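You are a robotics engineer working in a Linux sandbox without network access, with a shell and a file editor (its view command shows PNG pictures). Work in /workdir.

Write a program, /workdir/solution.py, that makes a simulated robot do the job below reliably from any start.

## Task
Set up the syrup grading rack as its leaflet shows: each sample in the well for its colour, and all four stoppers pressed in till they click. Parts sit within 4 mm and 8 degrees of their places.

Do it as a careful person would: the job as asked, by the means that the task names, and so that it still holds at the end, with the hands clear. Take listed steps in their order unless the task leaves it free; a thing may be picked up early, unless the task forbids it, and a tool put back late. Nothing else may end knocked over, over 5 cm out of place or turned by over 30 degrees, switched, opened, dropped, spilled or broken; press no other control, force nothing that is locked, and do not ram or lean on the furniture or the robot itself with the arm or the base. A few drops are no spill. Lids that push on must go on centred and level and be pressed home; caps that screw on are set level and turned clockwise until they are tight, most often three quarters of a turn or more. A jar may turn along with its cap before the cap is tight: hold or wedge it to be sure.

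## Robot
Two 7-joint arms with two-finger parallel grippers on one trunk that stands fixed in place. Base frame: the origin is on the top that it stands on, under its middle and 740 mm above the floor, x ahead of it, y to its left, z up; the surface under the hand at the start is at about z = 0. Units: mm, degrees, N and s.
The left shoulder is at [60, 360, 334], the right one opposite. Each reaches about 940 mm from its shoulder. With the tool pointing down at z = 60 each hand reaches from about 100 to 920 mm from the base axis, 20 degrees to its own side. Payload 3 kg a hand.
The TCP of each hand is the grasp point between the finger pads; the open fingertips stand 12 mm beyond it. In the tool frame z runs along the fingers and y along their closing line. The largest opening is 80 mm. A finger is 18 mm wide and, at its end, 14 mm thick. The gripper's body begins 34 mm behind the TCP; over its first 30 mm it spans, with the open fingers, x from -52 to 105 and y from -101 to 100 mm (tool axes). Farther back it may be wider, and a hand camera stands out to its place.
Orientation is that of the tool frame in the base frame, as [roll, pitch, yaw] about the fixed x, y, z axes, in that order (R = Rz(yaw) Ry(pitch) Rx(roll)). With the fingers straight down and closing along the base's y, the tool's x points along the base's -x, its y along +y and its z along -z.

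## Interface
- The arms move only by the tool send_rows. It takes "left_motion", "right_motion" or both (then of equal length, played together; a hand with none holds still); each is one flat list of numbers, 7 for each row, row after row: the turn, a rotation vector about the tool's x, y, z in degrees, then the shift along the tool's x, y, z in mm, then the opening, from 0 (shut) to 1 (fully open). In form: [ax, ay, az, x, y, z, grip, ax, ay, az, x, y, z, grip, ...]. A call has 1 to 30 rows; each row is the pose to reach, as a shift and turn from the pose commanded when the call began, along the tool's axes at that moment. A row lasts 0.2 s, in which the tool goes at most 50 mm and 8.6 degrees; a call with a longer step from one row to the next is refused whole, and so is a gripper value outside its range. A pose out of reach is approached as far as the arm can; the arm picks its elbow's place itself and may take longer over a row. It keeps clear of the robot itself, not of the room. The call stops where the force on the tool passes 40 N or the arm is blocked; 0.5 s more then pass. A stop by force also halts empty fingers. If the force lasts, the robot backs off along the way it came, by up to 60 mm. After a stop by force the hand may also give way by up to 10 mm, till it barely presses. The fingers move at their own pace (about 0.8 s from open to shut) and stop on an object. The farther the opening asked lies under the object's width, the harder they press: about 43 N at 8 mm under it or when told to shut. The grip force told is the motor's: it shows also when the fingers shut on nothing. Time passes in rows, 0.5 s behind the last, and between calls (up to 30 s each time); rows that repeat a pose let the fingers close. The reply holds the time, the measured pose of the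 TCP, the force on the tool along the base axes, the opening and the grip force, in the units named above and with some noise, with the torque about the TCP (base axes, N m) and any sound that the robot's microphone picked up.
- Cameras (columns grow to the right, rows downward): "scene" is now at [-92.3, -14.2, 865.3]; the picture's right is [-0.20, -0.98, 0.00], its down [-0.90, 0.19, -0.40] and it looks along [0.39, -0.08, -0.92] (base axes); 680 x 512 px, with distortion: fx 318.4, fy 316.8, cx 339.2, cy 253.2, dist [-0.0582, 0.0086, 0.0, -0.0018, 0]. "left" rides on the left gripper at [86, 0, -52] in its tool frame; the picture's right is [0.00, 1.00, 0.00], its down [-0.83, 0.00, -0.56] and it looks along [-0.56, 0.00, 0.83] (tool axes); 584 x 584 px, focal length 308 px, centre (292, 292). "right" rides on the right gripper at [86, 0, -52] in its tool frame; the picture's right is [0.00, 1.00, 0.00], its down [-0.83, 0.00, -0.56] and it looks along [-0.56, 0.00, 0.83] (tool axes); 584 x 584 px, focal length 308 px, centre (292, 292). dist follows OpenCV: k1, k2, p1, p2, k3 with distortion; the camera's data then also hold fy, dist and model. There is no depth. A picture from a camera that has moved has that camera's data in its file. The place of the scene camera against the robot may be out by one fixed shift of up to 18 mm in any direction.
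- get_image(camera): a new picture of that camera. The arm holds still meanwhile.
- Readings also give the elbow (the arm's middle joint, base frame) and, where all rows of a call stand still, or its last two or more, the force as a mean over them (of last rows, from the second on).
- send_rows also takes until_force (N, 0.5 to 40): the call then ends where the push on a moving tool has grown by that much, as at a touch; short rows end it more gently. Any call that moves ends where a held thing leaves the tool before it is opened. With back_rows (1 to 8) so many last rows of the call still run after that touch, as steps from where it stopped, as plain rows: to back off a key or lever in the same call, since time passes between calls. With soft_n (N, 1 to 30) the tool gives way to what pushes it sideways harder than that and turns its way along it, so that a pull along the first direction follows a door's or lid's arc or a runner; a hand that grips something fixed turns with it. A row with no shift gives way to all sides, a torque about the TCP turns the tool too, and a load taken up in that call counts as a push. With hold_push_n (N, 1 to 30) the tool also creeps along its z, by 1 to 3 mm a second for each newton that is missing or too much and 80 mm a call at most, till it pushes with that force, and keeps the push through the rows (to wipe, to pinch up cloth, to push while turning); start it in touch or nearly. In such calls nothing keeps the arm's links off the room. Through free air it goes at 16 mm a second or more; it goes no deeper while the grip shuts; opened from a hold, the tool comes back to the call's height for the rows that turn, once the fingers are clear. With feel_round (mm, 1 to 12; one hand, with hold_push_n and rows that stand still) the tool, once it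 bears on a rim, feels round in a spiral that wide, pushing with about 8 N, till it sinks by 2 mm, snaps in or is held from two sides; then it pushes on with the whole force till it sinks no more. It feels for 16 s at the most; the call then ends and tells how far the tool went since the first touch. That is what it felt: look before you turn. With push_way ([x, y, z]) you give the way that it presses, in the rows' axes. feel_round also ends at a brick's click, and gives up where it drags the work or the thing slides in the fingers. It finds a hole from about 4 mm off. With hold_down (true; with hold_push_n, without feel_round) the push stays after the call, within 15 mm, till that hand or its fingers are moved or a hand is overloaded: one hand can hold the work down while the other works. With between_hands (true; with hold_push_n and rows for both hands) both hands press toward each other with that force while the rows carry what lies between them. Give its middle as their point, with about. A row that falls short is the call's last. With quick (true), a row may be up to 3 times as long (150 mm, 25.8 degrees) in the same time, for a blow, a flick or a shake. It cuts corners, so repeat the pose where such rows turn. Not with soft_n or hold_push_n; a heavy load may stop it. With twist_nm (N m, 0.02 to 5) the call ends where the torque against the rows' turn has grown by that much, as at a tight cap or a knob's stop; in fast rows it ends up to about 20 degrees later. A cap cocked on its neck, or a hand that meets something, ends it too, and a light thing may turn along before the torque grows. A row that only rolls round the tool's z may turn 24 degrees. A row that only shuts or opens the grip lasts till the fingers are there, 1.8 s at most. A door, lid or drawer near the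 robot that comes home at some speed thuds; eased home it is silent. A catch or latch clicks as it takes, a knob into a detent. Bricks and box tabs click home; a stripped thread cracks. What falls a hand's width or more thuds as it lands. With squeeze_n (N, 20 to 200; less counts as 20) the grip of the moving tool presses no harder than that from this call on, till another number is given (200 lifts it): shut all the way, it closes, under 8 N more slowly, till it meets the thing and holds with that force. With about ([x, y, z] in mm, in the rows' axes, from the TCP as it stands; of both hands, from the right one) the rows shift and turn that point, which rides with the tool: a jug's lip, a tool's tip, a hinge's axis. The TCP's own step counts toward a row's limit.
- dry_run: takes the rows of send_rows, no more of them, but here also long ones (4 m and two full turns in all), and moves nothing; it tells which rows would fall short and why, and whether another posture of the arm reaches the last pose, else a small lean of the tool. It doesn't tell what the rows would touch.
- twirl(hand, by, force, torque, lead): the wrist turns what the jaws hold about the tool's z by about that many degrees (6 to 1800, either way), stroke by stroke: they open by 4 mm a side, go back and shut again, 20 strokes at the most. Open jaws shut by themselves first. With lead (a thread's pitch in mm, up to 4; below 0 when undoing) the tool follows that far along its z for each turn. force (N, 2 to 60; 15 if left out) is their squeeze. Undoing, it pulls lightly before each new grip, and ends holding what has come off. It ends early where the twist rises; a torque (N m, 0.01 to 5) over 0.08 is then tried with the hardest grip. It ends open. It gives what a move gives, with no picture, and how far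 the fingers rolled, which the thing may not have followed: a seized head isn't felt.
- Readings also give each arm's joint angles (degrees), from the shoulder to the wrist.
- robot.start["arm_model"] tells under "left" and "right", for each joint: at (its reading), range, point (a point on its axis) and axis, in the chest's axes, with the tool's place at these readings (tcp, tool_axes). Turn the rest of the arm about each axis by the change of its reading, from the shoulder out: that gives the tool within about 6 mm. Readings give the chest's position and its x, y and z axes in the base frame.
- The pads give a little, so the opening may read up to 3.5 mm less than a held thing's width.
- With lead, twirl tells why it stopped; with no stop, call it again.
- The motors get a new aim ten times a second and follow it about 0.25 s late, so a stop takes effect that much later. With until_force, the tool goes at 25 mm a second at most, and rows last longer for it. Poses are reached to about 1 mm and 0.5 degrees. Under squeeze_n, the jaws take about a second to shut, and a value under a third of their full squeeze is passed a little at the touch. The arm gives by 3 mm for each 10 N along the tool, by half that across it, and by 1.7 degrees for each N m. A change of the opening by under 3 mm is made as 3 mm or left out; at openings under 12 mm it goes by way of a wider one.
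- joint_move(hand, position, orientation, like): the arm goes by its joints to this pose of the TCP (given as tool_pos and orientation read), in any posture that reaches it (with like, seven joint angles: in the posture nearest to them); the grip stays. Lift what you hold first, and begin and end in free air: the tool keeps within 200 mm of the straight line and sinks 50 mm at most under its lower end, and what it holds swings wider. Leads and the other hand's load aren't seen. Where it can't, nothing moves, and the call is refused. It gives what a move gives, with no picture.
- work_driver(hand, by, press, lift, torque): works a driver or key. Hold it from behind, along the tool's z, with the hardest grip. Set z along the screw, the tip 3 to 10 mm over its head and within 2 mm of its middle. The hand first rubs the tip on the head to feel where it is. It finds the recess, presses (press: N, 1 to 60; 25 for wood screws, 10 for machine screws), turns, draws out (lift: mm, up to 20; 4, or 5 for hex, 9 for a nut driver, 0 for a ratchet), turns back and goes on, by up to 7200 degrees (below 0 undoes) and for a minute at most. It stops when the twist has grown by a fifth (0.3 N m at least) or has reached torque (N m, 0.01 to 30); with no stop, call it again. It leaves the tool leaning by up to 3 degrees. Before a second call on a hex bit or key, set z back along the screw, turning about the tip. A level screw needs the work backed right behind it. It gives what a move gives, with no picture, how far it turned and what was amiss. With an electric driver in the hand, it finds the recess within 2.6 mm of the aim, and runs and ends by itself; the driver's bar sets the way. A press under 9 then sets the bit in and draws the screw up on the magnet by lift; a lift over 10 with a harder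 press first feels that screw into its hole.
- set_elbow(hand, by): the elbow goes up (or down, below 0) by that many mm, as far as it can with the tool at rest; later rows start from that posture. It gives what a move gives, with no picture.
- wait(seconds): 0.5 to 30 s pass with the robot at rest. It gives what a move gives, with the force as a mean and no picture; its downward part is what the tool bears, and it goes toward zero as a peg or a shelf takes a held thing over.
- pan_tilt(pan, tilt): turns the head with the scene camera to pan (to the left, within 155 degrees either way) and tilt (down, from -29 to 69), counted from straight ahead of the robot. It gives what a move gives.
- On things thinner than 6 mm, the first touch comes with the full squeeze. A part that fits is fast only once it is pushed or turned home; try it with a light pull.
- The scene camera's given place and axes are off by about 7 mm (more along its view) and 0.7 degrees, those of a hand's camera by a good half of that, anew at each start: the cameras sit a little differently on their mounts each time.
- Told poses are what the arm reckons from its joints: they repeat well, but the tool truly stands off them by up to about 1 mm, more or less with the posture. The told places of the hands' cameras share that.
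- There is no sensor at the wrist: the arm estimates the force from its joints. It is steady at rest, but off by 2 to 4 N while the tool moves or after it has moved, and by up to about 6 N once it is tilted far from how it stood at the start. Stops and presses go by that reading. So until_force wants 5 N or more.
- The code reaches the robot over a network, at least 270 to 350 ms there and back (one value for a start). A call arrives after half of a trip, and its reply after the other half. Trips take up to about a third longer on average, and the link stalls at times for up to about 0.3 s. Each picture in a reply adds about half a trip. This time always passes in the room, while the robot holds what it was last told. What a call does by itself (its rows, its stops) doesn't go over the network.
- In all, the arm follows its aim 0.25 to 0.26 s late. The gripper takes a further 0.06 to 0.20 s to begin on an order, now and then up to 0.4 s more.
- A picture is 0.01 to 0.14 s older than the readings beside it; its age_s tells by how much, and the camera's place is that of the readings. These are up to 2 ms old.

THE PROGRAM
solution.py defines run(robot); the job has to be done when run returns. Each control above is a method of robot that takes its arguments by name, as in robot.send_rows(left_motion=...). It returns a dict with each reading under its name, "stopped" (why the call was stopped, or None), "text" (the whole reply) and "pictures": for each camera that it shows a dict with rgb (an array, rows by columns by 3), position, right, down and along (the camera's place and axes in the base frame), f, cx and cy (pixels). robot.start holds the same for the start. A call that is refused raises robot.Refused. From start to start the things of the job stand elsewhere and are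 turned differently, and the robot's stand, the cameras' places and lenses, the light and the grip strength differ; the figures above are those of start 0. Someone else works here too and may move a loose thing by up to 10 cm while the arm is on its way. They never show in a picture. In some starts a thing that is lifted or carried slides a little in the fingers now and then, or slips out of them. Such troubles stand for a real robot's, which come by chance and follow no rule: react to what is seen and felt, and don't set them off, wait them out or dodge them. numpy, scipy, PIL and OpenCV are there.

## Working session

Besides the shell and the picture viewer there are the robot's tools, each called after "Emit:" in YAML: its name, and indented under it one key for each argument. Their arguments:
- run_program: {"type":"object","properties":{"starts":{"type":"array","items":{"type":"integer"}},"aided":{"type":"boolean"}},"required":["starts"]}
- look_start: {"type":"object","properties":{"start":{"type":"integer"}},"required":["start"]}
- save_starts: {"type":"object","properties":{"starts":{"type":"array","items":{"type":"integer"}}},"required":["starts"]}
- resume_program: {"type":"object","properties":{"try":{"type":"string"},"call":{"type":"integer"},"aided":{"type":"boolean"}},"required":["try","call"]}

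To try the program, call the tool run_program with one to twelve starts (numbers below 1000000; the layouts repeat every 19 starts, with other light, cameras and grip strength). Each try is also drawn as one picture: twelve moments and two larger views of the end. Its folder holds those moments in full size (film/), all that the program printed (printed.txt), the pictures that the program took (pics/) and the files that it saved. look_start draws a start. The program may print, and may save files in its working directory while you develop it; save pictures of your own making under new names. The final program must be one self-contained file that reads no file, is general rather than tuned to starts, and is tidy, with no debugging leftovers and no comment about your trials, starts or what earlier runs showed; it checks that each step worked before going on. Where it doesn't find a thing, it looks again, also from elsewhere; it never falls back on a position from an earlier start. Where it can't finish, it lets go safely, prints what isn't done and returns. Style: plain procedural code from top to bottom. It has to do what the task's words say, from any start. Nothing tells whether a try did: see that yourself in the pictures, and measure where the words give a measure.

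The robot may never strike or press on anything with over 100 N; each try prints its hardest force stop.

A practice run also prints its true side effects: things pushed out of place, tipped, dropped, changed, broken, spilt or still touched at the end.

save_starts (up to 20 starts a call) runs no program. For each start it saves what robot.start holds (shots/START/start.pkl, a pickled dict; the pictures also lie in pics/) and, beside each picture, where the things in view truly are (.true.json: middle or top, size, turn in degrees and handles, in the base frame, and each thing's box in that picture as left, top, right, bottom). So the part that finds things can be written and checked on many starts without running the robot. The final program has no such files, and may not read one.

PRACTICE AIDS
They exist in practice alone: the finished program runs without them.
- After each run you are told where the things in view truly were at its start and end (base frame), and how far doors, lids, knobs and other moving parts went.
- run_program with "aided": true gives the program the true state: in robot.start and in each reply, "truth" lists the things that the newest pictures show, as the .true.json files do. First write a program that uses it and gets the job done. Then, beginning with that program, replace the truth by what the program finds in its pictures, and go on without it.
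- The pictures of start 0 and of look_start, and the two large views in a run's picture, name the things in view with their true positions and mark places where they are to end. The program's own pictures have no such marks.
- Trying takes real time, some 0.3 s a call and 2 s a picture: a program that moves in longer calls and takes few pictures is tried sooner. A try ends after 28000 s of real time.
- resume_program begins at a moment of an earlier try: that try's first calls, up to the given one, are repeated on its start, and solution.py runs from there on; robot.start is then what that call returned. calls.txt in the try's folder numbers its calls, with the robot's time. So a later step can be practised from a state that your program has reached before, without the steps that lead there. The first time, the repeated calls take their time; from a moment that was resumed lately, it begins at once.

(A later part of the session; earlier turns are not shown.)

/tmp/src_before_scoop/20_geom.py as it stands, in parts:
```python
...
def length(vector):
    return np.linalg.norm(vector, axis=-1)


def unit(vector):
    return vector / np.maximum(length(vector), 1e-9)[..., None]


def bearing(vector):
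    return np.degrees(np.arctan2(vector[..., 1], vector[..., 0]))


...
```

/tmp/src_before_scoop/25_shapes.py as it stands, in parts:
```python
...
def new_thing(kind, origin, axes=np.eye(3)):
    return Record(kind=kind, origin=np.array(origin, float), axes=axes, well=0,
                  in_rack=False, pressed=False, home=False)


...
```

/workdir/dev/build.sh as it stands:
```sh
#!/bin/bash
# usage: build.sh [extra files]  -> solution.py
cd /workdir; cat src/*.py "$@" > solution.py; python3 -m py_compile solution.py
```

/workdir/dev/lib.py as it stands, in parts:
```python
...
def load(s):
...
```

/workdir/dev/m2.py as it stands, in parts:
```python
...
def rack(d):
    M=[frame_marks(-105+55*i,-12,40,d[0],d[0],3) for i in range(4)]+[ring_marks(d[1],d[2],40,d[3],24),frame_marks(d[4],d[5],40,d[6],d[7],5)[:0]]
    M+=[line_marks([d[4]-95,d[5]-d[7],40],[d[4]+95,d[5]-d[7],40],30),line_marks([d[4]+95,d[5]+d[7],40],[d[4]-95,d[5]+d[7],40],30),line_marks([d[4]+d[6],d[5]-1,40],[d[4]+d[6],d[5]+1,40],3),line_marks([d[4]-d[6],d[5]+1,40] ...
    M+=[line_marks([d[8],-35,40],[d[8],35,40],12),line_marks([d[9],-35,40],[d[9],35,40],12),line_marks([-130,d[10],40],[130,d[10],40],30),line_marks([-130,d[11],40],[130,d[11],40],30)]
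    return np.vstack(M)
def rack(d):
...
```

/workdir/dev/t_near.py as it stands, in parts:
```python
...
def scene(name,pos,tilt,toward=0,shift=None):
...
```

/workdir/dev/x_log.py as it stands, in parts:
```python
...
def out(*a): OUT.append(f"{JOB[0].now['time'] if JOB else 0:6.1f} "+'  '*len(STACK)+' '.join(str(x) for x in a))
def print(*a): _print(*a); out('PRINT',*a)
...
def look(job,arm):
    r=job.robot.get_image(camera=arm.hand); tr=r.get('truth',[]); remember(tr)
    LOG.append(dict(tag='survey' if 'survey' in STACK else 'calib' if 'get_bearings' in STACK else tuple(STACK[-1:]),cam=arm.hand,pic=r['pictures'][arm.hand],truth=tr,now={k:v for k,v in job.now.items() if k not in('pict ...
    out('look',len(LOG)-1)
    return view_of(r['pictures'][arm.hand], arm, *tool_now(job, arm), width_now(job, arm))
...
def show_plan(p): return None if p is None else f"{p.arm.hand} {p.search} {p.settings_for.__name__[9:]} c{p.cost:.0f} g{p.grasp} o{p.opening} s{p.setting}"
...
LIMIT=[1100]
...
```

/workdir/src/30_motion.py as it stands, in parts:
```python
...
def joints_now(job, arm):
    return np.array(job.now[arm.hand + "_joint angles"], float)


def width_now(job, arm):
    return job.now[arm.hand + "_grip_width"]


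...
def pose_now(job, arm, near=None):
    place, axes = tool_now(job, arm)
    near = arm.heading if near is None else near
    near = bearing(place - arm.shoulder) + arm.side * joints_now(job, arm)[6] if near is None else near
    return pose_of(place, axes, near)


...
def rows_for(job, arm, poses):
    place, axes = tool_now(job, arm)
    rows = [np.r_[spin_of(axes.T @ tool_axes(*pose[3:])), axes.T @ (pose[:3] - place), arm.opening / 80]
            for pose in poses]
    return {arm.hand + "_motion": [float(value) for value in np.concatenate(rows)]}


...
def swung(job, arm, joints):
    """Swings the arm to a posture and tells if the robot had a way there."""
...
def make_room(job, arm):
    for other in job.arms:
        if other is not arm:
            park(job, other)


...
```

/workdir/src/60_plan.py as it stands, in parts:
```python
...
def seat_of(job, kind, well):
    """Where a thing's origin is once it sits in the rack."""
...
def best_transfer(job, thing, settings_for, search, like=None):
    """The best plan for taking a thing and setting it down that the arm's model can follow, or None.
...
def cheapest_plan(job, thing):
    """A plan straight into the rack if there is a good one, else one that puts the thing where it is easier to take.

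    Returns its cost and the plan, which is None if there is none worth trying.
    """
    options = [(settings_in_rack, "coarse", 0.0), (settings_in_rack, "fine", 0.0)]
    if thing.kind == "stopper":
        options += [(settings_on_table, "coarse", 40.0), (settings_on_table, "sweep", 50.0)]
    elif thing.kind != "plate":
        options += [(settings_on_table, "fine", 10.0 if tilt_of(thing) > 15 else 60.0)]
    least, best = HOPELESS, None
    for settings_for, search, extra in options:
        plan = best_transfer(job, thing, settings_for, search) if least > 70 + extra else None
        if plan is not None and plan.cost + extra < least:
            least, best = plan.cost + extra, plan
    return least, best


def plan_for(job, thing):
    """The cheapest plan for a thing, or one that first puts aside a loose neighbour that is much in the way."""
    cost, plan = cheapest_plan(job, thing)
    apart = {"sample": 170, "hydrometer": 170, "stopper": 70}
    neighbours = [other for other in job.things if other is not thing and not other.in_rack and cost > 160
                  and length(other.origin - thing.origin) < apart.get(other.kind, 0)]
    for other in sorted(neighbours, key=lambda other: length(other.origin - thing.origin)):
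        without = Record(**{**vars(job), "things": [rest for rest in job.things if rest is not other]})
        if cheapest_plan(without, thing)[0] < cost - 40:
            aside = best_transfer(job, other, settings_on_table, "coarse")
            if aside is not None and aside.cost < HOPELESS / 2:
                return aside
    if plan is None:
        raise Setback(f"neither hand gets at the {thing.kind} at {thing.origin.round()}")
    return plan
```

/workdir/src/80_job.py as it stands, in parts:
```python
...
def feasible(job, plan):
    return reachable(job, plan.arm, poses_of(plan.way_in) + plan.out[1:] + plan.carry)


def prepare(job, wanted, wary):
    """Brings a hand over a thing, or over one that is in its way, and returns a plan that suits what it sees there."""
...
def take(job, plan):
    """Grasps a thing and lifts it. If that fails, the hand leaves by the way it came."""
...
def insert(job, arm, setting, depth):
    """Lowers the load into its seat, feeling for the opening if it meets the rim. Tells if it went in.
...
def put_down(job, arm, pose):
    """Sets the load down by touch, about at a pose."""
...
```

```bash
cd /workdir; cat src/10_head.py src/25_shapes.py; cat src/30_motion.py
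```

```text
"""Sets up the syrup grading rack: four samples, four stoppers, the hydrometer, the backing plate.

Units are mm, degrees and N. A tool pose is a place with a heading (the way that the hand camera faces), a lean
about the closing line (above 0 with the camera side up) and a roll (above 0 with the left finger down).
"""
from itertools import cycle, permutations, product
from types import SimpleNamespace as Record

import cv2
import numpy as np
from scipy.spatial.transform import Rotation

HANDS = ("left", "right")
UP = np.array([0.0, 0.0, 1.0])
HIGH = 320.0  # a height of the TCP that clears everything on the table
PARKED = np.array([20.0, -42.0, 0.0, 72.0, 0.0, 90.0, -45.0])  # joint angles of an arm put away, high up

# The rack in its own frame: x runs from the golden well to the round hole, y toward the slot.
RACK_TOP, RACK_FLOOR, RACK_HALF = 40.0, 16.0, (135.0, 40.0)
WELLS, WELL_HALF = [(-105.0, -12.0), (-50.0, -12.0), (5.0, -12.0), (60.0, -12.0)], 15.8
HOLE, HOLE_RADIUS = (112.0, -12.0), 8.6
SLOT, SLOT_HALF = (-22.5, 27.0), (101.2, 2.6)

# A stopper's origin is the middle of its cap; that of the other things is the middle of their foot.
SAMPLE_TOP, PLATE_TOP, CAP_HALF, STOPPER_FOOT, TRAY_FLOOR = 73.0, 90.0, 6.5, 16.5, 6.0
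DARK_RED = (1.0, -2.5, 1.0)  # weights for the logarithms of red, green and blue that set a cap apart from wood


# ---------------------------------------------------------------- things

def lathe(profile, count=24):
    """Vertices of a body of revolution from (radius, z) pairs."""
    return np.vstack([radius * way(np.arange(count) * 360.0 / count) + z * UP for radius, z in profile])


def skin(low, high, pitch):
    """Points all over the faces of a box."""
    ticks = [np.linspace(a, b, max(2, int((b - a) / pitch) + 2)) for a, b in zip(low, high)]
    grid = np.stack(np.meshgrid(*ticks), -1).reshape(-1, 3)
    return grid[((grid == low) | (grid == high)).any(1)]


def rod(radius, low, high, pitch=5.0, count=12):
    return lathe([(radius, z) for z in np.linspace(low, high, int((high - low) / pitch) + 2)], count)


def leaflet_face():
    across, up = np.meshgrid(np.linspace(-210, 210, 43), np.linspace(0, 1, 29))
    return np.stack([across, 123 * up, 265 * up], -1).reshape(-1, 3)


def tray_points():
    rim = frame_marks(0, -3, 12, 114, 99, 5, 0)[:, :3]
    sockets = [lathe([(11, 14)], 8) + [x, -63, 0] for x in (-72, -24, 24, 72)]
    clips = [skin((x - 12, 55, 6), (x + 12, 75, 20), 8) for x in (-70, 70)]
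    return np.vstack([rim, rim - [0, 0, 6], rod(12, 6, 30)] + sockets + clips)


CLOUDS = {
    "rack": skin((-137, -42, 0), (137, 42, RACK_TOP), 8),
    "sample": np.vstack([skin((-15, -15, 0), (15, 15, 54), 6), rod(9.8, 57, 73), [[0, 0, 73]]]),
    "stopper": np.vstack([rod(11.5, -6.5, 6.5), rod(5.5, -16.5, -9, count=6), [[0, 0, 6.5]]]),
    "hydrometer": np.vstack([rod(8, 0, 62, count=8), rod(4, 66, 131, 4, 4)]),
    "plate": skin((-100, -2, 0), (100, 2, 90), 7),
    "leaflet": leaflet_face(),
    "tray": tray_points(),
}


def new_thing(kind, origin, axes=np.eye(3)):
    return Record(kind=kind, origin=np.array(origin, float), axes=axes, well=0,
                  in_rack=False, pressed=False, home=False)


def cloud_of(thing):
    return CLOUDS[thing.kind] @ thing.axes.T + thing.origin


def obstacles(job, arm, without=None):
    """Points on everything that is known to stand in an arm's way."""
    load = arm.load and arm.load.thing
    clouds = [cloud_of(thing) for thing in job.things if thing is not without and thing is not load]
    return np.vstack(clouds + [job.clutter, job.body] + [other.at_rest for other in job.arms if other is not arm])


def hand_boxes(opening):
    """The hand as boxes (low, high) in the tool frame: fingers, body, lead, camera and wrist."""
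    boxes = []
    for half_x, inner, outer, low, high in ((9.5, 0, 15, -6, 12), (10, 2, 21, -18, -6), (11, 6, 27, -34, -18)):
        boxes.append([(-half_x, opening / 2 + inner, low), (half_x, opening / 2 + outer, high)])
        boxes.append([(-half_x, -opening / 2 - outer, low), (half_x, -opening / 2 - inner, high)])
    boxes += [[(-23, -102, -60), (23, 102, -34)], [(-32, -102, -150), (32, 102, -60)],
              [(-53, -17, -97), (-23, 17, -48)], [(23, -9, -106), (80, 9, -70)],
              [(70, -17, -97), (110, 17, -48)], [(-46, -46, -260), (46, 46, -100)]]
    return np.array(boxes, float)


GUARD = np.array([[(-57.0, -20.0, -97.0), (0.0, 20.0, -34.0)]])  # what the robot adds to the hand to guard itself


def box_gap(boxes, origin, axes, points, table=2.0):
    """The least distance (up to 30) from boxes that ride with a tool to the points; below 0 if they meet the table."""
    middle, half = boxes.mean(1), (boxes[:, 1] - boxes[:, 0]) / 2
    if (origin[2] + middle @ axes[2] - half @ np.abs(axes[2])).min() < table:
        return -1.0
    local = (points - origin) @ axes
    local = local[((local > boxes[:, 0].min(0) - 30) & (local < boxes[:, 1].max(0) + 30)).all(1)]
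    out = np.abs(local[:, None] - middle) - half
    return (length(np.maximum(out, 0)) + np.minimum(out.max(-1), 0)).min(initial=30.0)


def robot_points(arms):
    """The arms' feet and columns with the margin that the robot keeps from them, and the foot of the mast."""
    foot = lathe([(90 if 55 < z < 125 else 86, z) for z in range(0, 140, 12)], 48)
    column = lathe([(84, z) for z in range(150, 280, 16)], 32)
    return np.vstack([foot + arm.shoulder + [9, -4 * arm.side, 0] for arm in arms]
                     + [column + arm.shoulder for arm in arms] + [skin((-90, -60, 0), (80, 60, 120), 15)])


def parked_points(arm):
    """The shoulder and the upper arm of a parked arm."""
    _, _, hinges, axes = forward(arm, PARKED)
    ball = lathe([(62 * np.cos(angle), 62 * np.sin(angle)) for angle in np.linspace(-1.3, 1.3, 7)], 14)
    middles = [hinges[1] + along * axes[1] for along in (-68, -34, 0, 34, 68)]
    middles += [hinges[1] + share * (hinges[3] - hinges[1]) for share in (0.2, 0.4, 0.6)]
    return np.vstack([ball + middle for middle in middles])

# ---------------------------------------------------------------- arms

class Setback(Exception):
    """A step didn't work out as planned."""


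def new_arm(start, hand):
    model, chest = start["arm_model"][hand], np.array(start["chest position"])
    axes = unit(np.array(model["axis"], float))
    cross = np.array([np.cross(np.eye(3), axis) for axis in axes])
    points = np.array(model["point"], float) + chest
    arm = Record(hand=hand, side=1 if hand == "left" else -1, zero=np.array(model["at"], float),
                 limits=np.array(model["range"], float), points=points, axes=axes, cross=cross,
                 shoulder=points[0] * [1, 1, 0], tcp=np.array(model["tcp"], float) + chest,
                 tool=Rotation.from_matrix(np.array(model["tool_axes"], float).T).as_matrix(),
                 opening=80.0, load=None, mount=np.zeros(6), heading=None, parked=False)
    arm.at_rest = parked_points(arm)
    return arm


def forward(arm, joints):
    """The tool's place and axes, and each joint's point and axis, at these joint angles."""
    angles = np.radians(joints - arm.zero)[:, None, None]
    steps = np.eye(3) + np.sin(angles) * arm.cross + (1 - np.cos(angles)) * (arm.cross @ arm.cross)
    rotation, shift, points, axes = np.eye(3), np.zeros(3), np.empty((7, 3)), np.empty((7, 3))
    for i in range(7):
        points[i], axes[i] = rotation @ arm.points[i] + shift, rotation @ arm.axes[i]
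        rotation = rotation @ steps[i]
        shift = points[i] - rotation @ arm.points[i]
    return rotation @ arm.tcp + shift, rotation @ arm.tool, points, axes


def joints_toward(arm, joints, pose):
    """The joint angles nearest to these that reach a pose close by, as the arm itself picks them."""
    goal = tool_axes(*pose[3:])
    for _ in range(3):
        tcp, tool, hinges, axes = forward(arm, joints)
        skew = goal @ tool.T - tool @ goal.T
        error = np.r_[(pose[:3] - tcp) / 300, skew[2, 1] / 2, skew[0, 2] / 2, skew[1, 0] / 2]
        jacobian = np.vstack([np.cross(axes, tcp - hinges).T / 300, axes.T])
        joints = joints + np.degrees(jacobian.T @ np.linalg.solve(jacobian @ jacobian.T + 1e-4 * np.eye(6), error))
    return joints, length(error) < 0.01


def spare_range(arm, joints):
    """Degrees left to the nearest joint limit, or to a straight elbow."""
    return min(np.minimum(joints - arm.limits[:, 0], arm.limits[:, 1] - joints).min(), joints[3] - 36)


def links_clear(arm, joints, points):
    hinges = forward(arm, joints)[2]
    forearm = hinges[3] + np.linspace(0, 1, 7)[:, None] * (hinges[4] - hinges[3])
    tall = points[points[:, 2] > forearm[:, 2].min() - 85]
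    return forearm[:, 2].min() > 90 and length(tall[:, None] - forearm).min(initial=99) > 70


def posture_after(arm, joints, poses, points, spare=2.0):
    """The joint angles after these poses, or None where a joint runs out or the forearm meets something."""
    for pose in poses:
        before = joints
        joints, reached = joints_toward(arm, joints, pose)
        if not reached or spare_range(arm, joints) < spare or np.abs(joints - before).max() > 35 \
                or not links_clear(arm, joints, points):
            return None
    return joints


def least_spare(arm, joints, poses):
    """The spare range at the tightest of these poses."""
    return min(spare_range(arm, joints := joints_toward(arm, joints, pose)[0]) for pose in poses)


def natural_joints(arm, pose):
    """The posture with the elbow up that reaches a pose, or None."""
    pose = headings_for(arm, pose)
    facing = bearing(pose[:3] - arm.shoulder)
    joints = np.array([-arm.side * facing, 15, 0, 130, 0, 35, arm.side * (pose[3] - facing)])
    start = tool_pose(forward(arm, joints)[0], pose[3])
    for share in np.linspace(0, 1, 7)[1:]:
        joints, reached = joints_toward(arm, joints, start + share * (pose - start))
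    return joints if reached and spare_range(arm, joints) > 3 else None


def tool_now(job, arm):
    return np.array(job.now[arm.hand + "_tool_pos"], float), turn("xyz", job.now[arm.hand + "_orientation"])


def joints_now(job, arm):
    return np.array(job.now[arm.hand + "_joint angles"], float)


def width_now(job, arm):
    return job.now[arm.hand + "_grip_width"]


def pose_of(place, axes, near):
    """The pose of a tool at a place with these axes, its heading counted on through whole turns to be near another."""
    lean, roll = np.degrees([np.arcsin(axes[2, 0]), np.arctan2(-axes[2, 1], -axes[2, 2])])
    return tool_pose(place, near + wrap(bearing(-axes[:, 0]) - near), lean, roll)


def pose_now(job, arm, near=None):
    place, axes = tool_now(job, arm)
    near = arm.heading if near is None else near
    near = bearing(place - arm.shoulder) + arm.side * joints_now(job, arm)[6] if near is None else near
    return pose_of(place, axes, near)


def shifted(pose, shift):
    return pose + tool_pose(shift, 0.0)


def leg(start, end, pace=40.0):
    """Poses from start to end that begin and end gently, at most pace mm apart."""
    change = end - start
    rows = max(length(change[:3]) / pace, length(change[3:]) / 7.5)
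    count = int(np.ceil(rows * 1.2)) + (rows > 1)
    weights = np.minimum(1.0, 0.5 * np.minimum(np.arange(count) + 1, count - np.arange(count)))
    return [start + share * change for share in np.cumsum(weights) / weights.sum()] if count else [end]


def route(arm, start, end, height, timing):
    """Up to a height, across while keeping off the shoulder, and down. The hand turns early, on the way or late."""
    top = max(height, start[2], end[2])
    first, last = np.r_[start[:2], top, start[3:]], np.r_[end[:2], top, end[3:]]
    middle = {"early": np.r_[first[:3], last[3:]], "late": np.r_[last[:3], first[3:]]}.get(timing)
    stops = [start, first, last, end] if middle is None else [start, first, middle, last, end]
    poses = []
    for a, b in zip(stops, stops[1:]):
        if np.abs(a - b).max() < 0.05:
            continue
        near = [min(length(pose[:2] - arm.shoulder[:2]), 350.0) for pose in (a, b)]
        for pose in leg(a, b, 36.0):
            share = length(pose[:2] - a[:2]) / max(length(b[:2] - a[:2]), 1e-6)
            out = pose[:2] - arm.shoulder[:2]
            pose[:2] += unit(out) * max(0.0, near[0] + share * (near[1] - near[0]) - length(out))
            before = poses[-1] if poses else start
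            poses += list(np.linspace(before, pose, 2 + int(length(pose[:3] - before[:3]) / 42))[1:])
    return poses or [end]


def headings_for(arm, pose):
    """The pose with its heading put into the range of the arm's last joint."""
    facing = bearing(pose[:3] - arm.shoulder)
    middle = facing + arm.side * arm.limits[6].mean()
    return np.r_[pose[:3], middle + wrap(pose[3] - middle), pose[4:]]


def gap_at(boxes, pose, points):
    return box_gap(boxes, pose[:3], tool_axes(*pose[3:]), points)


def find_route(arm, joints, start, end, points, boxes, spare=2.0):
    """The lowest route that the joints can follow and that clears everything: (poses, joints at its end)."""
    end = headings_for(arm, end)
    under = -min((corners(*box) @ tool_axes(*pose[3:])[2]).min() for box in boxes for pose in (start, end))
    near = length(end[:2] - start[:2]) < 100 and abs(end[3] - start[3]) < 30
    for clear in (30.0, 65.0, 90.0, 120.0, 150.0, 210.0, 300.0)[0 if near else 2:]:
        for timing in ("along", "late", "early"):
            poses = route(arm, start, end, clear + max(under, 12.0), timing)
            crossing = [pose for pose in poses
                        if min(np.abs(at_height(pose - other, 0.0)).max() for other in (start, end)) > 1]
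            if all(gap_at(boxes, pose, points) > 14 for pose in crossing):
                reached = posture_after(arm, joints, poses, points, spare)
                if reached is not None:
                    return poses, reached
    return None, None


def rows_for(job, arm, poses):
    place, axes = tool_now(job, arm)
    rows = [np.r_[spin_of(axes.T @ tool_axes(*pose[3:])), axes.T @ (pose[:3] - place), arm.opening / 80]
            for pose in poses]
    return {arm.hand + "_motion": [float(value) for value in np.concatenate(rows)]}


def send(job, arm, poses, **options):
    """Plays poses in one call and returns why it was stopped, if it was."""
    try:
        job.now = job.robot.send_rows(**rows_for(job, arm, poses), **options)
    except job.robot.Refused as refusal:
        raise Setback(f"a move of the {arm.hand} arm was refused: {refusal}")
    job.clicked |= "snap" in job.now["text"]
    arm.heading, arm.parked = pose_now(job, arm, poses[len(poses) // 2][3])[3], False
    return job.now["stopped"]


def is_at(job, arm, pose, within):
    return length(tool_now(job, arm)[0] - pose[:3]) < within


def follow(job, arm, poses):
    """Plays a path through free air."""
    calls = -(-len(poses) // 22)
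    for part in np.array_split(np.array(poses), calls):
        stopped = send(job, arm, list(part))
        if stopped or not is_at(job, arm, part[-1], 6):
            raise Setback(f"the {arm.hand} arm didn't get to {part[-1].round()} ({stopped})")


def go_straight(job, arm, pose, pace=40.0):
    follow(job, arm, leg(pose_now(job, arm), pose, pace))


def reachable(job, arm, poses):
    """Asks the robot whether the arm gets through these poses from where it is."""
    steps = unit(np.diff([pose_now(job, arm), *poses], axis=0))
    bends = np.r_[length(np.diff(steps, axis=0)), 9.0] + 0.1 * (np.arange(len(poses)) % 6 == 5)
    keep = np.sort(np.argsort(-bends)[:30])
    try:
        return "fall short" not in job.robot.dry_run(**rows_for(job, arm, [poses[i] for i in keep]))["text"]
    except job.robot.Refused:
        return False


def load_box(hold):
    cloud = CLOUDS[hold.thing.kind] @ hold.axes.T + hold.origin
    return np.array([[cloud.min(0), cloud.max(0)]])


def carried_boxes(arm):
    """The hand's boxes, and one round its load."""
    if arm.load is None:
        return hand_boxes(max(arm.opening, 30.0))
    return np.concatenate([hand_boxes(max(arm.load.width, 30.0)), load_box(arm.load)])


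def at_height(pose, height):
    return np.r_[pose[:2], height, pose[3:]]


def rise(job, arm, height):
    """Straight up, as far as the arm gets."""
    pose = pose_now(job, arm)
    if pose[2] < height - 2:
        send(job, arm, leg(pose, at_height(pose, height)))


def swing_is_clear(job, arm, start, end):
    points, boxes = obstacles(job, arm), hand_boxes(80.0)
    for share in np.linspace(0, 1, 16)[1:]:
        joints = start + share * (end - start)
        tcp, tool = forward(arm, joints)[:2]
        if tcp[2] < 200 or box_gap(boxes, tcp, tool, points) < 20 or not links_clear(arm, joints, points):
            return False
    return True


def joint_move(job, arm, joints):
    tcp, tool = forward(arm, joints)[:2]
    orientation = Rotation.from_matrix(tool).as_euler("xyz", degrees=True)
    try:
        job.now = job.robot.joint_move(hand=arm.hand, position=tcp.tolist(), orientation=orientation.tolist(),
                                       like=joints.tolist())
    except job.robot.Refused as refusal:
        raise Setback(f"the {arm.hand} arm can't swing to {tcp.round()}: {refusal}")
    arm.heading, arm.parked = None, False
    if job.now["stopped"]:
        raise Setback(f"the {arm.hand} arm was stopped in a swing: {job.now['stopped']}")


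def swing(job, arm, joints):
    """Takes the empty hand by the joints to a posture high over the table."""
    for height in (HIGH, HIGH + 70, HIGH + 140):
        rise(job, arm, height)
        if swing_is_clear(job, arm, joints_now(job, arm), joints):
            break
    start = joints_now(job, arm)
    try:
        joint_move(job, arm, joints)
    except Setback:
        if job.now["stopped"]:
            raise
        for share in (0.33, 0.67, 1.0):
            joint_move(job, arm, start + share * (joints - start))


def swung(job, arm, joints):
    """Swings the arm to a posture and tells if the robot had a way there."""
    try:
        swing(job, arm, joints)
    except Setback:
        if job.now["stopped"]:
            raise
        return False
    return True


def park(job, arm):
    """Puts the arm away over its own shoulder."""
    if not arm.parked:
        swing(job, arm, PARKED)
        arm.parked = True


def make_room(job, arm):
    for other in job.arms:
        if other is not arm:
            park(job, other)


def posture_above(job, arm, pose, joints):
    """The posture high over a pose from which the arm comes down to it with these joint angles."""
    pose = headings_for(arm, pose)
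    points, boxes = obstacles(job, arm), hand_boxes(30.0)
    for height in (HIGH, HIGH - 50, HIGH - 100):
        poses = leg(pose, at_height(pose, max(height, pose[2])))
        above = posture_after(arm, joints, poses, points)
        if above is not None and gap_at(boxes, poses[-1], points) > 25:
            return above
    return None


def route_to(job, arm, pose):
    """A route from where the hand is, if need be one that leaves the joints little to spare."""
    where = (arm, joints_now(job, arm), pose_now(job, arm), pose, obstacles(job, arm), carried_boxes(arm))
    poses, joints = find_route(*where, 5.0)
    return find_route(*where, 0.5) if poses is None else (poses, joints)


def travel(job, arm, pose):
    """Brings the hand to a pose over whatever stands about."""
    poses, _ = route_to(job, arm, pose)
    if poses is None:
        raise Setback(f"the {arm.hand} arm has no way to {pose.round()}")
    follow(job, arm, poses)


def bring_hand(job, arm, pose):
    """Brings the empty hand to a pose, in a natural posture."""
    make_room(job, arm)
    joints = natural_joints(arm, pose)
    above = None if joints is None else posture_above(job, arm, pose, joints)
    if above is None:
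        raise Setback(f"the {arm.hand} arm can't reach {pose.round()}")
    poses, after = route_to(job, arm, pose)
    if poses is None or np.abs(after - joints).max() > 25:
        swing(job, arm, above)
        poses = leg(pose_now(job, arm), headings_for(arm, pose))
    follow(job, arm, poses)


def set_opening(job, arm, opening):
    arm.opening = opening
    job.now = job.robot.send_rows(**{arm.hand + "_motion": [0.0] * 6 + [opening / 80]})
```

```bash
cd /workdir; awk '{printf "%s:%s:%s ", $1,int($2),substr($4,1,3)}' runs/036_start171/calls.txt | fold -w 4000 | cut -c1-9000 | tr ' ' '\n' | sed -n 215,345p | tr '\n' ' '; echo; awk '{printf "%s:%s:%s\n", $1,int($2),substr($4,1,3)}' runs/036_start175/calls.txt | sed -n 190,300p | tr '\n' ' '; ls shots | tr '\n' ' '; python3 - <<'EOF'
import pickle,glob,numpy as np
for f in sorted(glob.glob('/workdir/shots/*/start.pkl'))[:8]:
    s=pickle.load(open(f,'rb')); print(f.split('/')[-2], s['chest position'], s['arm_model']['right']['point'][0], s['arm_model']['left']['point'][0])
EOF
```

```text
215:425:dry 216:427:sen 217:430:sen 218:431:sen 219:434:sen 220:437:sen 221:438:get 222:439:sen 223:443:sen 224:446:sen 225:448:sen 226:450:sen 227:450:get 228:462:sen 229:467:joi 230:468:dry 231:491:joi 232:495:joi 233:495:dry 234:516:joi 235:517:dry 236:540:joi 237:543:joi 238:544:dry 239:568:joi 240:571:joi 241:572:dry 242:593:joi 243:593:dry 244:615:joi 245:616:dry 246:645:joi 247:649:joi 248:649:dry 249:679:joi 250:683:joi 251:683:dry 252:712:sen 253:712:get 254:715:sen 255:715:get 256:718:sen 257:718:get 258:721:sen 259:721:get 260:725:joi 261:728:joi 262:729:sen 263:730:get 264:733:sen 265:733:get 266:735:sen 267:736:get 268:738:sen 269:738:get 270:772:joi 271:775:joi 272:775:dry 273:803:sen 274:803:get 275:806:sen 276:806:get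 277:809:sen 278:809:get 279:811:sen 280:812:get 281:815:joi 282:819:joi 283:820:sen 284:820:get 285:823:sen 286:823:get 287:826:sen 288:826:get 289:829:sen 290:829:get 291:862:sen 292:863:get 293:865:sen 294:866:get 295:868:sen 296:868:get 297:871:sen 298:871:get 299:875:joi 300:878:joi 301:880:sen 302:880:get 303:883:sen 304:883:get 305:885:sen 306:886:get 307:888:sen 308:889:get 309:922:sen 310:922:get 311:925:sen 312:925:get 313:927:sen 314:928:get 315:930:sen 316:931:get 317:934:joi 318:938:joi 319:939:sen 320:939:get 321:942:sen 322:942:get 323:945:sen 324:945:get 325:947:sen 326:948:get 327:969:joi 328:970:dry 329:971:sen 330:973:sen 331:973:dry 332:976:sen 333:976:get 334:979:sen 335:979:dry 336:981:sen 337:981:get 338:983:sen 339:984:get 340:985:dry 341:987:sen 342:989:sen 343:991:sen 344:994:sen 345:996:sen 
190:347:get 191:349:dry 192:352:sen 193:354:sen 194:355:sen 195:358:sen 196:362:sen 197:363:get 198:364:sen 199:368:sen 200:371:sen 201:372:sen 202:374:sen 203:374:get 204:378:sen 205:383:joi 206:383:dry 207:384:sen 208:387:sen 209:387:dry 210:390:sen 211:390:get 212:393:sen 213:393:dry 214:395:sen 215:395:get 216:397:sen 217:397:get 218:401:sen 219:405:sen 220:409:sen 221:409:get 222:412:sen 223:412:get 224:415:sen 225:415:get 226:417:sen 227:418:get 228:421:joi 229:425:joi 230:426:sen 231:426:get 232:429:sen 233:429:get 234:432:sen 235:432:get 236:434:sen 237:435:get 238:451:joi 239:453:joi 240:454:dry 241:455:sen 242:457:sen 243:458:dry 244:460:sen 245:460:get 246:463:sen 247:463:dry 248:465:sen 249:465:get 250:467:sen 251:467:get 252:469:dry 253:472:sen 254:474:sen 255:475:sen 256:478:sen 257:482:sen 258:482:get 259:484:sen 260:488:sen 261:491:sen 262:493:sen 263:494:sen 264:494:get 265:508:sen 266:511:sen 267:515:sen 268:515:get 269:518:joi 270:519:sen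 271:519:get 272:521:sen 273:521:get 274:524:sen 275:524:get 276:527:joi 277:531:joi 278:532:sen 279:532:get 280:535:sen 281:535:get 282:537:sen 283:538:get 284:540:sen 285:540:get 286:566:sen 287:566:get 288:569:sen 289:569:get 290:572:sen 291:572:get 292:574:sen 293:575:get 294:578:joi 295:581:joi 296:582:sen 297:583:get 298:585:sen 299:586:get 300:588:sen 0 1 10 11 12 13 14 15 16 17 18 2 3 4 5 6 7 8 9 0 [0.1, -0.1, 334.0] [60.0, -360.0, 0.0] [60.0, 360.0, 0.0]
1 [0.1, -0.0, 334.0] [60.0, -360.0, 0.0] [60.0, 360.0, 0.0]
10 [-0.0, -0.1, 333.9] [60.0, -360.0, 0.0] [60.0, 360.0, 0.0]
11 [-0.1, 0.1, 334.1] [60.0, -360.0, 0.0] [60.0, 360.0, 0.0]
12 [0.1, -0.1, 334.0] [60.0, -360.0, 0.0] [60.0, 360.0, 0.0]
13 [-0.1, 0.0, 334.0] [60.0, -360.0, 0.0] [60.0, 360.0, 0.0]
14 [0.1, 0.0, 334.1] [60.0, -360.0, 0.0] [60.0, 360.0, 0.0]
15 [0.0, 0.0, 334.0] [60.0, -360.0, 0.0] [60.0, 360.0, 0.0]
```

```bash
cd /workdir; cat dev/ed.py; python3 - <<'EOF'
import sys; sys.path.insert(0,'dev')
p='src/60_plan.py'; s=open(p).read()
old='''        options += [(settings_on_table, "coarse", 40.0), (settings_on_table, "sweep", 50.0)]
'''
new='''        options += [(settings_on_table, "coarse", 40.0), (settings_on_table, "fine", 45.0),
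                    (settings_on_table, "sweep", 50.0)]
'''
assert old in s; open(p,'w').write(s.replace(old,new))
EOF
cat > /tmp/x_dry.py <<'EOF'
import re
def reachable(job, arm, poses):
    steps = unit(np.diff([pose_now(job, arm), *poses], axis=0))
    bends = np.r_[length(np.diff(steps, axis=0)), 9.0] + 0.1 * (np.arange(len(poses)) % 6 == 5)
    keep = np.sort(np.argsort(-bends)[:30])
    try:
        t = job.robot.dry_run(**rows_for(job, arm, [poses[i] for i in keep]))["text"]
    except job.robot.Refused:
        return False
    if "fall short" in t:
        out('FULL', t[:900].replace('\n',' ')); out('J', joints_now(job,arm))
        for k,i in enumerate(keep[:14]): out('   row',k+1,poses[i])
    return "fall short" not in t
LIMIT[0]=110
EOF
dev/build.sh dev/x_log.py /tmp/x_dry.py
```

```text
def sub(f,old,new,n=1):
    s=open('/workdir/src/'+f).read(); assert s.count(old)>=1,(f,old); open('/workdir/src/'+f,'w').write(s.replace(old,new) if n==0 else s.replace(old,new,n))
def between(f,a,b,new):
    s=open('/workdir/src/'+f).read(); i=s.index(a); j=s.index(b,i) if b else len(s); open('/workdir/src/'+f,'w').write(s[:i]+new+s[j:])
```

Emit:
resume_program:
  try: "036_start171"
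  call: 227

```text
start 171: the program ran to its end; ended at 591 s after 81 calls; force stops 0; side effects: none; picture: runs/037_start171/film.png
truly, at the start (base frame, mm): grading rack middle [356.0, -76.0, 20.0], turned -85.0 degrees; golden syrup sample middle [389.0, 161.0, 43.0], turned -129.0 degrees; amber syrup sample middle [117.0, 190.0, 37.0], turned -129.0 degrees; dark syrup sample middle [342.0, 262.0, 43.0], turned -13.0 degrees; very dark syrup sample middle [283.0, 163.0, 43.0], turned -95.0 degrees; hydrometer middle [349.0, -365.0, 72.0], turned -93.0 degrees; backing plate middle [414.0, -369.0, 51.0], turned -93.0 degrees; stopper middle [231.0, -210.0, 12.0], turned -139.0 degrees; stopper middle [199.0, -292.0, 12.0], turned 153.0 degrees; stopper middle [174.0, -360.0, 12.0], turned 87.0 degrees; stopper middle [296.0, -416.0, 18.0], turned 41.0 degrees; syrup grading leaflet middle [590.0, -174.0, 133.0], turned -89.0 degrees; stopper tray middle [346.0, -365.0, 15.0], turned -93.0 degrees; sample tray middle [331.0, 187.0, 6.0], turned -86.0 degrees
truly, at the end (base frame, mm): grading rack middle [356.0, -76.0, 20.0], turned -85.0 degrees; golden syrup sample middle [333.0, 28.0, 53.0], turned -85.0 degrees; amber syrup sample middle [339.0, -27.0, 53.0], turned -175.0 degrees; dark syrup sample middle [345.0, -82.0, 53.0], turned 5.0 degrees; very dark syrup sample middle [349.0, -136.0, 53.0], turned -85.0 degrees; hydrometer middle [349.0, -365.0, 72.0], turned -93.0 degrees; backing plate middle [414.0, -369.0, 51.0], turned -93.0 degrees; stopper middle [339.0, -27.0, 91.0], turned -146.0 degrees; stopper middle [345.0, -82.0, 91.0], turned 161.0 degrees; stopper middle [174.0, -360.0, 12.0], turned 87.0 degrees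; stopper middle [333.0, 28.0, 91.0], turned 35.0 degrees; sample tray middle [331.0, 187.0, 6.0], turned -86.0 degrees; syrup grading leaflet middle [590.0, -174.0, 133.0], turned -89.0 degrees; green t-shirt middle [409.0, 412.0, 32.0], its own corners (two of the hem, then the upper outer ends) [[405.0, 491.0, 1.0], [413.0, 419.0, 1.0], [311.0, 363.0, 1.0], [486.0, 467.0, 1.0]], the middle of its top edge [387.0, 328.0, 5.0], 21% lying open
looking again: the rack isn't in sight
looking again: the rack isn't in sight
looking again: the rack isn't in sight
looking again: the rack isn't in sight
not done: the golden sample, the amber sample, the dark sample, the very dark sample, the stopper of the golden sample, the stopper of the amber sample, the stopper of the dark sample, the stopper of the very dark sample, the hydrometer, the backing plate
```

```bash
cd /workdir; cat > dev/mk_scene.py <<'EOF'
import sys,base64,zlib,subprocess
from t_near import *
j,st=scene('030_start133',(174,-360),0,0,(349,-365))
for w in range(3):
    s=new_thing('stopper',seat_of(j,'stopper',w),j.rack.axes); s.well=w; s.home=s.in_rack=s.pressed=True; j.things.append(s)
print(j.rack.origin,bearing(j.rack.axes[:,0]))
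blob=base64.b64encode(zlib.compress(pickle.dumps(j))).decode()
open('/tmp/x_resume.py','w').write(f'''
import base64,zlib
def resumed(robot):
    job=pickle.loads(zlib.decompress(base64.b64decode("{blob}"))); job.robot=robot; job.now=robot.start; JOB.append(job)
    for a in job.arms: a.parked=False; a.heading=None; a.opening=width_now(job,a)
    return job
''')
EOF
cd dev; python3 mk_scene.py; cd ..; cat > /tmp/x_t.py <<'EOF'
def _run(robot):
    job=resumed(robot); st=[t for t in job.things if t.kind=='stopper' and not t.home][0]
    arms=job.arms
    for hand,sf,se,drop in (('left',settings_in_rack,'fine',0),('right',settings_in_rack,'fine',0),('right',settings_on_table,'sweep',0),('left',settings_on_table,'sweep',0),('right',settings_in_rack,'fine',1),('left',settings_on_table,'sweep',1)):
        jj=Record(**{**vars(job),'things':[t for t in job.things if not(drop and t.kind=='hydrometer')]})
        keep=picks_for
        globals()['picks_for']=lambda j,a,*r:keep(j,a,*r) if a.hand==hand else []
        plan=best_transfer(jj,st,sf,se); globals()['picks_for']=keep
        out('TRY',hand,se,drop,show_plan(plan))
        if plan:
            make_room(job,plan.arm)
            out('  ->',swung(job,plan.arm,plan.above) and feasible(job,plan), plan.joints)
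EOF
dev/build.sh dev/x_log.py /tmp/x_dry.py /tmp/x_resume.py /tmp/x_t.py
```

```text
[355.6 -75.6   0. ] -84.50514996177965
```

Emit:
resume_program:
  try: "036_start171"
  call: 227

```text
start 171: the program ran to its end; ended at 516 s after 14 calls; force stops 0; side effects: none; picture: runs/038_start171/film.png
truly, at the start (base frame, mm): grading rack middle [356.0, -76.0, 20.0], turned -85.0 degrees; golden syrup sample middle [389.0, 161.0, 43.0], turned -129.0 degrees; amber syrup sample middle [117.0, 190.0, 37.0], turned -129.0 degrees; dark syrup sample middle [342.0, 262.0, 43.0], turned -13.0 degrees; very dark syrup sample middle [283.0, 163.0, 43.0], turned -95.0 degrees; hydrometer middle [349.0, -365.0, 72.0], turned -93.0 degrees; backing plate middle [414.0, -369.0, 51.0], turned -93.0 degrees; stopper middle [231.0, -210.0, 12.0], turned -139.0 degrees; stopper middle [199.0, -292.0, 12.0], turned 153.0 degrees; stopper middle [174.0, -360.0, 12.0], turned 87.0 degrees; stopper middle [296.0, -416.0, 18.0], turned 41.0 degrees; syrup grading leaflet middle [590.0, -174.0, 133.0], turned -89.0 degrees; stopper tray middle [346.0, -365.0, 15.0], turned -93.0 degrees; sample tray middle [331.0, 187.0, 6.0], turned -86.0 degrees
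truly, at the end (base frame, mm): grading rack middle [356.0, -76.0, 20.0], turned -85.0 degrees; golden syrup sample middle [333.0, 28.0, 53.0], turned -85.0 degrees; amber syrup sample middle [339.0, -27.0, 53.0], turned -175.0 degrees; dark syrup sample middle [345.0, -82.0, 53.0], turned 5.0 degrees; very dark syrup sample middle [349.0, -136.0, 53.0], turned -85.0 degrees; hydrometer middle [349.0, -365.0, 72.0], turned -93.0 degrees; backing plate middle [414.0, -369.0, 51.0], turned -93.0 degrees; stopper middle [339.0, -27.0, 91.0], turned -146.0 degrees; stopper middle [345.0, -82.0, 91.0], turned 161.0 degrees; stopper middle [174.0, -360.0, 12.0], turned 87.0 degrees; stopper middle [333.0, 28.0, 91.0], turned 35.0 degrees; stopper tray middle [346.0, -365.0, 15.0], turned -93.0 degrees
```

```bash
cd /workdir; cut -c1-700 runs/038_start171/out.txt
```

```text
 450.6 TRY left fine 0 left fine in_rack c104 g[ 180.8 -357.5   28.7   20.    54.     0. ] o41.0 s[ 352.4 -129.9  107.7   65.5   54.     0. ]
 463.6 DRY left : row 4, 5, 6, 7, 8, 9, 10, 11 (row 4: the arm would meet the robot's body; short by 7.0 mm and 0.0 
 463.6 FULL left hand would fall short: row 4, 5, 6, 7, 8, 9, 10, 11 (row 4: the arm would meet the robot's body; short by 7.0 mm and 0.0 degrees; another posture of the arm reaches the last pose)
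 463.6 J [50.  37.1 24.7 79.6 42.  71.6 74.1]
 463.6    row 1 [ 191.2 -353.7   78.7   20.    54.     0. ]
 463.6    row 2 [ 189.5 -354.4   73.4   20.    54.     0. ]
 463.6    row 3 [ 186.  -355.6   62.7   20.    54.     0. ]
 463.6    row 4 [ 182.6 -356.9   52.1   20.    54.     0. ]
 463.6    row 5 [ 180.8 -357.5   46.7   20.    54.     0. ]
 463.6    row 6 [ 180.8 -357.5   28.7   20.    54.     0. ]
 463.6    row 7 [ 180.8 -357.5   31.7   20.    54.     0. ]
 463.6    row 8 [ 180.8 -357.5   37.7   20.    54.     0. ]
 463.6    row 9 [ 180.8 -357.5   43.7   20.    54.     0. ]
 463.6    row 10 [ 180.8 -357.5   46.7   20.    54.     0. ]
 463.6    row 11 [ 182.6 -356.9   52.1   20.    54.     0. ]
 463.6    row 12 [ 186.  -355.6   62.7   20.    54.     0. ]
 463.6    row 13 [ 189.5 -354.4   73.4   20.    54.     0. ]
 463.6    row 14 [ 191.2 -353.7   78.7   20.    54.     0. ]
 463.6   -> False [53.8 64.7 23.4 74.9 40.8 55.7 57.7]
 463.6 TRY right fine 0 right fine in_rack c124 g[ 180.8 -362.5   28.7  -20.    54.     0. ] o41.0 s[ 356.  -139.5  107.7  -24.5   54.     0. ]
 476.4   -> True [ -9.2  17.7  -0.7 165.8  10.8  50.6  -1.1]
 476.4 TRY right sweep 0 right sweep on_table c183 g[ 191.5 -343.5   26.   -30.    50.     0. ] o80.0 s[189.4 114.   33.   60.   50.    0. ]
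 485.4 DRY right : row 4, 5, 6, 7, 8 (row 4: the arm would meet the robot's body; short by 8.0 mm and 0.0 
 485.4 FULL right hand would fall short: row 4, 5, 6, 7, 8 (row 4: the arm would meet the robot's body; short by 8.0 mm and 0.0 degrees; another posture of the arm reaches the last pose)
 485.4 J [-10.6 -42.2  -4.3 159.8  11.2 110.3  16.8]
 485.4    row 1 [ 201. -349.   76.  -30.   50.    0.]
 485.4    row 2 [ 199.4 -348.1   70.7  -30.    50.     0. ]
 485.4    row 3 [ 196.2 -346.3   60.   -30.    50.     0. ]
 485.4    row 4 [ 193.1 -344.4   49.3  -30.    50.     0. ]
 485.4    row 5 [ 191.5 -343.5   44.   -30.    50.     0. ]
 485.4    row 6 [ 191.5 -343.5   26.   -30.    50.     0. ]
 485.4    row 7 [ 191.5 -343.5   44.   -30.    50.     0. ]
 485.4    row 8 [ 193.1 -344.4   49.3  -30.    50.     0. ]
 485.4    row 9 [ 196.2 -346.3   60.   -30.    50.     0. ]
 485.4    row 10 [ 199.4 -348.1   70.7  -30.    50.     0. ]
 485.4    row 11 [ 201. -349.   76.  -30.   50.    0.]
 485.4    row 12 [ 201.  -349.   120.7  -30.    50.     0. ]
 485.4    row 13 [ 205.6 -333.7  120.7  -27.2   50.     0. ]
 485.4    row 14 [ 210.  -301.7  120.7  -21.6   50.     0. ]
 485.4   -> False [ -7.6  16.   -0.5 167.8  23.3  46.6  -2.1]
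 485.4 TRY left sweep 0 None
 485.4 TRY right fine 1 right fine in_rack c89 g[ 181.3 -360.6   28.7   -5.    54.     0. ] o41.0 s[ 356.  -139.5  107.7  -24.5   54.     0. ]
 500.4   -> True [ -2.3  17.8  -0.2 165.3   2.7  50.9  -0.2]
 500.4 TRY left sweep 1 left sweep on_table c123 g[ 186.6 -380.4   26.    15.    50.     0. ] o80.0 s[189.4 -96.   33.  -60.   50.    0. ]
 515.7   -> True [58.5 70.7 20.2 60.8 34.5 62.9 62.2]
```

```bash
cd /workdir; sed -i 's/apart = {"sample": 170, "hydrometer": 170, "stopper": 70}/apart = {"sample": 170, "hydrometer": 260, "stopper": 70}/' src/60_plan.py; grep -h "plan_for\|prepare\|DRY" runs/030_start133/out.txt runs/028_start114/out.txt 2>/dev/null | grep -i "174\|173\|175\|DRY" | cut -c1-230 | head; cat > /tmp/x_t.py <<'EOF'
LIMIT[0]=200
def _run(robot):
    job=resumed(robot)
    arm=job.arms[1]
    for arm in job.arms:
        pose=np.r_[job.rack.origin,bearing(job.rack.axes[:,0])]
    h=[t for t in job.things if t.kind=='hydrometer'][0]
    keep=globals()['plan_for']
    globals()['plan_for']=lambda job,thing:best_transfer(job,thing,settings_on_table,'coarse')
    plan=prepare(job,h,False); take(job,plan); put_down(job,plan.arm,plan.setting)
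    job.robot.wait(seconds=10); look(job,plan.arm); out([ (t['name'],t['centre'],t['tilt']) for t in TRUTH if 'hydro' in t['name']])
EOF
dev/build.sh dev/x_log.py /tmp/x_dry.py /tmp/x_resume.py /tmp/x_t.py
```

```text
 725.2   plan_for stop3 [ 174.  -360.7   15.7] t0 s0.80 right fine in_rack c93 g[ 181.3 -361.3   27.9   -5.    54. ] o41.0 s[ 357.5 -139.6  107.7  -24.4   54. ]
 458.3   plan_for stop3 [ 174.  -361.2   16.6] t0 s0.76 err[ 1.  -1.2 -0.4] t0 stoppe right fine in_rack c130 g[ 180.8 -363.7   28.8  -20.    54. ] o41.0 s[ 356.4 -139.5  107.7  -24.7   54. ]
 564.9   plan_for stop3 [ 173.2 -361.4   16.3] t0 s0.76 err[ 0.2 -1.4 -0.7] t0 stoppe right fine in_rack c234 g[ 180.  -363.9   28.5  -20.    54. ] o41.0 s[ 356.1 -139.8  107.7  -24.7   54. ]
 602.0   DRY right : row 1, 2, 3, 4, 5, 6, 7, 8, 9, 10, 11, 12, 13, 14, 15, 16 (row 1: the arm would meet the robot's body; short by 68.0 mm and 0.0 
 602.0   plan_for stop3 [ 173.2 -361.4   16.3] t0 s0.76 err[ 0.2 -1.4 -0.7] t0 stoppe right fine in_rack c340 g[ 180.  -363.9   28.5  -20.    54. ] o41.0 s[ 356.1 -139.8  107.7  -24.7   54. ]
 624.5   DRY right : row 1, 2, 3, 4, 5, 6, 7, 8, 9, 10, 11, 12, 13, 14, 15, 16 (row 1: the arm would meet the robot's body; short by 68.0 mm and 0.0 
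 624.5     SETBACK in plan_for neither hand gets at the stopper at [ 173. -361.   16.]
 675.1     SETBACK in plan_for neither hand gets at the stopper at [ 173. -361.   16.]
 731.6     SETBACK in plan_for neither hand gets at the stopper at [ 173. -361.   16.]
 786.3   plan_for hydr0 [ 349.7 -366.     4.9] t1 s0.64 err[ 0.2 -0.3 -1.7] t0 hydrom left coarse in_rack c14 g[ 348.9 -364.9  114.8 -180.     0. ] o25.4 s[ 354.6 -187.8  126.  -174.7   -0.4]
```

Emit:
resume_program:
  try: "036_start171"
  call: 227
  aided: true

```text
start 171: the program ran to its end; ended at 508 s after 26 calls; force stops 0; side effects: none; picture: runs/039_start171/film.png
truly, at the start (base frame, mm): grading rack middle [356.0, -76.0, 20.0], turned -85.0 degrees; golden syrup sample middle [389.0, 161.0, 43.0], turned -129.0 degrees; amber syrup sample middle [117.0, 190.0, 37.0], turned -129.0 degrees; dark syrup sample middle [342.0, 262.0, 43.0], turned -13.0 degrees; very dark syrup sample middle [283.0, 163.0, 43.0], turned -95.0 degrees; hydrometer middle [349.0, -365.0, 72.0], turned -93.0 degrees; backing plate middle [414.0, -369.0, 51.0], turned -93.0 degrees; stopper middle [231.0, -210.0, 12.0], turned -139.0 degrees; stopper middle [199.0, -292.0, 12.0], turned 153.0 degrees; stopper middle [174.0, -360.0, 12.0], turned 87.0 degrees; stopper middle [296.0, -416.0, 18.0], turned 41.0 degrees; syrup grading leaflet middle [590.0, -174.0, 133.0], turned -89.0 degrees; stopper tray middle [346.0, -365.0, 15.0], turned -93.0 degrees; sample tray middle [331.0, 187.0, 6.0], turned -86.0 degrees
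truly, at the end (base frame, mm): grading rack middle [356.0, -76.0, 20.0], turned -85.0 degrees; golden syrup sample middle [333.0, 28.0, 53.0], turned -85.0 degrees; amber syrup sample middle [339.0, -27.0, 53.0], turned -175.0 degrees; dark syrup sample middle [345.0, -82.0, 53.0], turned 5.0 degrees; very dark syrup sample middle [349.0, -136.0, 53.0], turned -85.0 degrees; hydrometer middle [187.0, -90.0, 66.0], turned -94.0 degrees; backing plate middle [415.0, -368.0, 51.0], turned -93.0 degrees; stopper middle [339.0, -27.0, 91.0], turned -146.0 degrees; stopper middle [345.0, -82.0, 91.0], turned 161.0 degrees; stopper middle [174.0, -360.0, 12.0], turned 87.0 degrees; sample tray middle [331.0, 187.0, 6.0], turned -86.0 degrees; stopper tray middle [347.0, -364.0, 15.0], turned -93.0 degrees; syrup grading leaflet middle [590.0, -174.0, 133.0], turned -89.0 degrees
```

```bash
cd /workdir; cut -c1-300 runs/039_start171/out.txt
```

```text
 466.5     look 0
 471.9     look 1
 474.1     look 2
 474.1   relocate hydr0 [ 352.6 -363.3    1.3] t1 s0.68 err[ 2.7  1.3 -5.2] t0 hydrom
 474.1 prepare left fine on_table c38 g[ 350.9 -363.5  111.8  -60.    -3.     0. ] o25.4 s[186.5 -89.2 117.6 -60.   -2.9   0. ]
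 484.5 take [ 350.6 -362.7  167.3  -60.    -3.5   -0.1] F[-0.5, 0.3, 0.0] M[-0.12, -0.21, 0.18] w7.1 
 493.9   lower [187.2 -89.3 106.8 -60.   -2.6   0.2] F[-0.6, 0.6, 0.9] M[-0.05, -0.15, 0.25] w6.9 
 496.8 look 3
 496.8 [('hydrometer', [187.0, -90.0, 66.0], 0)]
```

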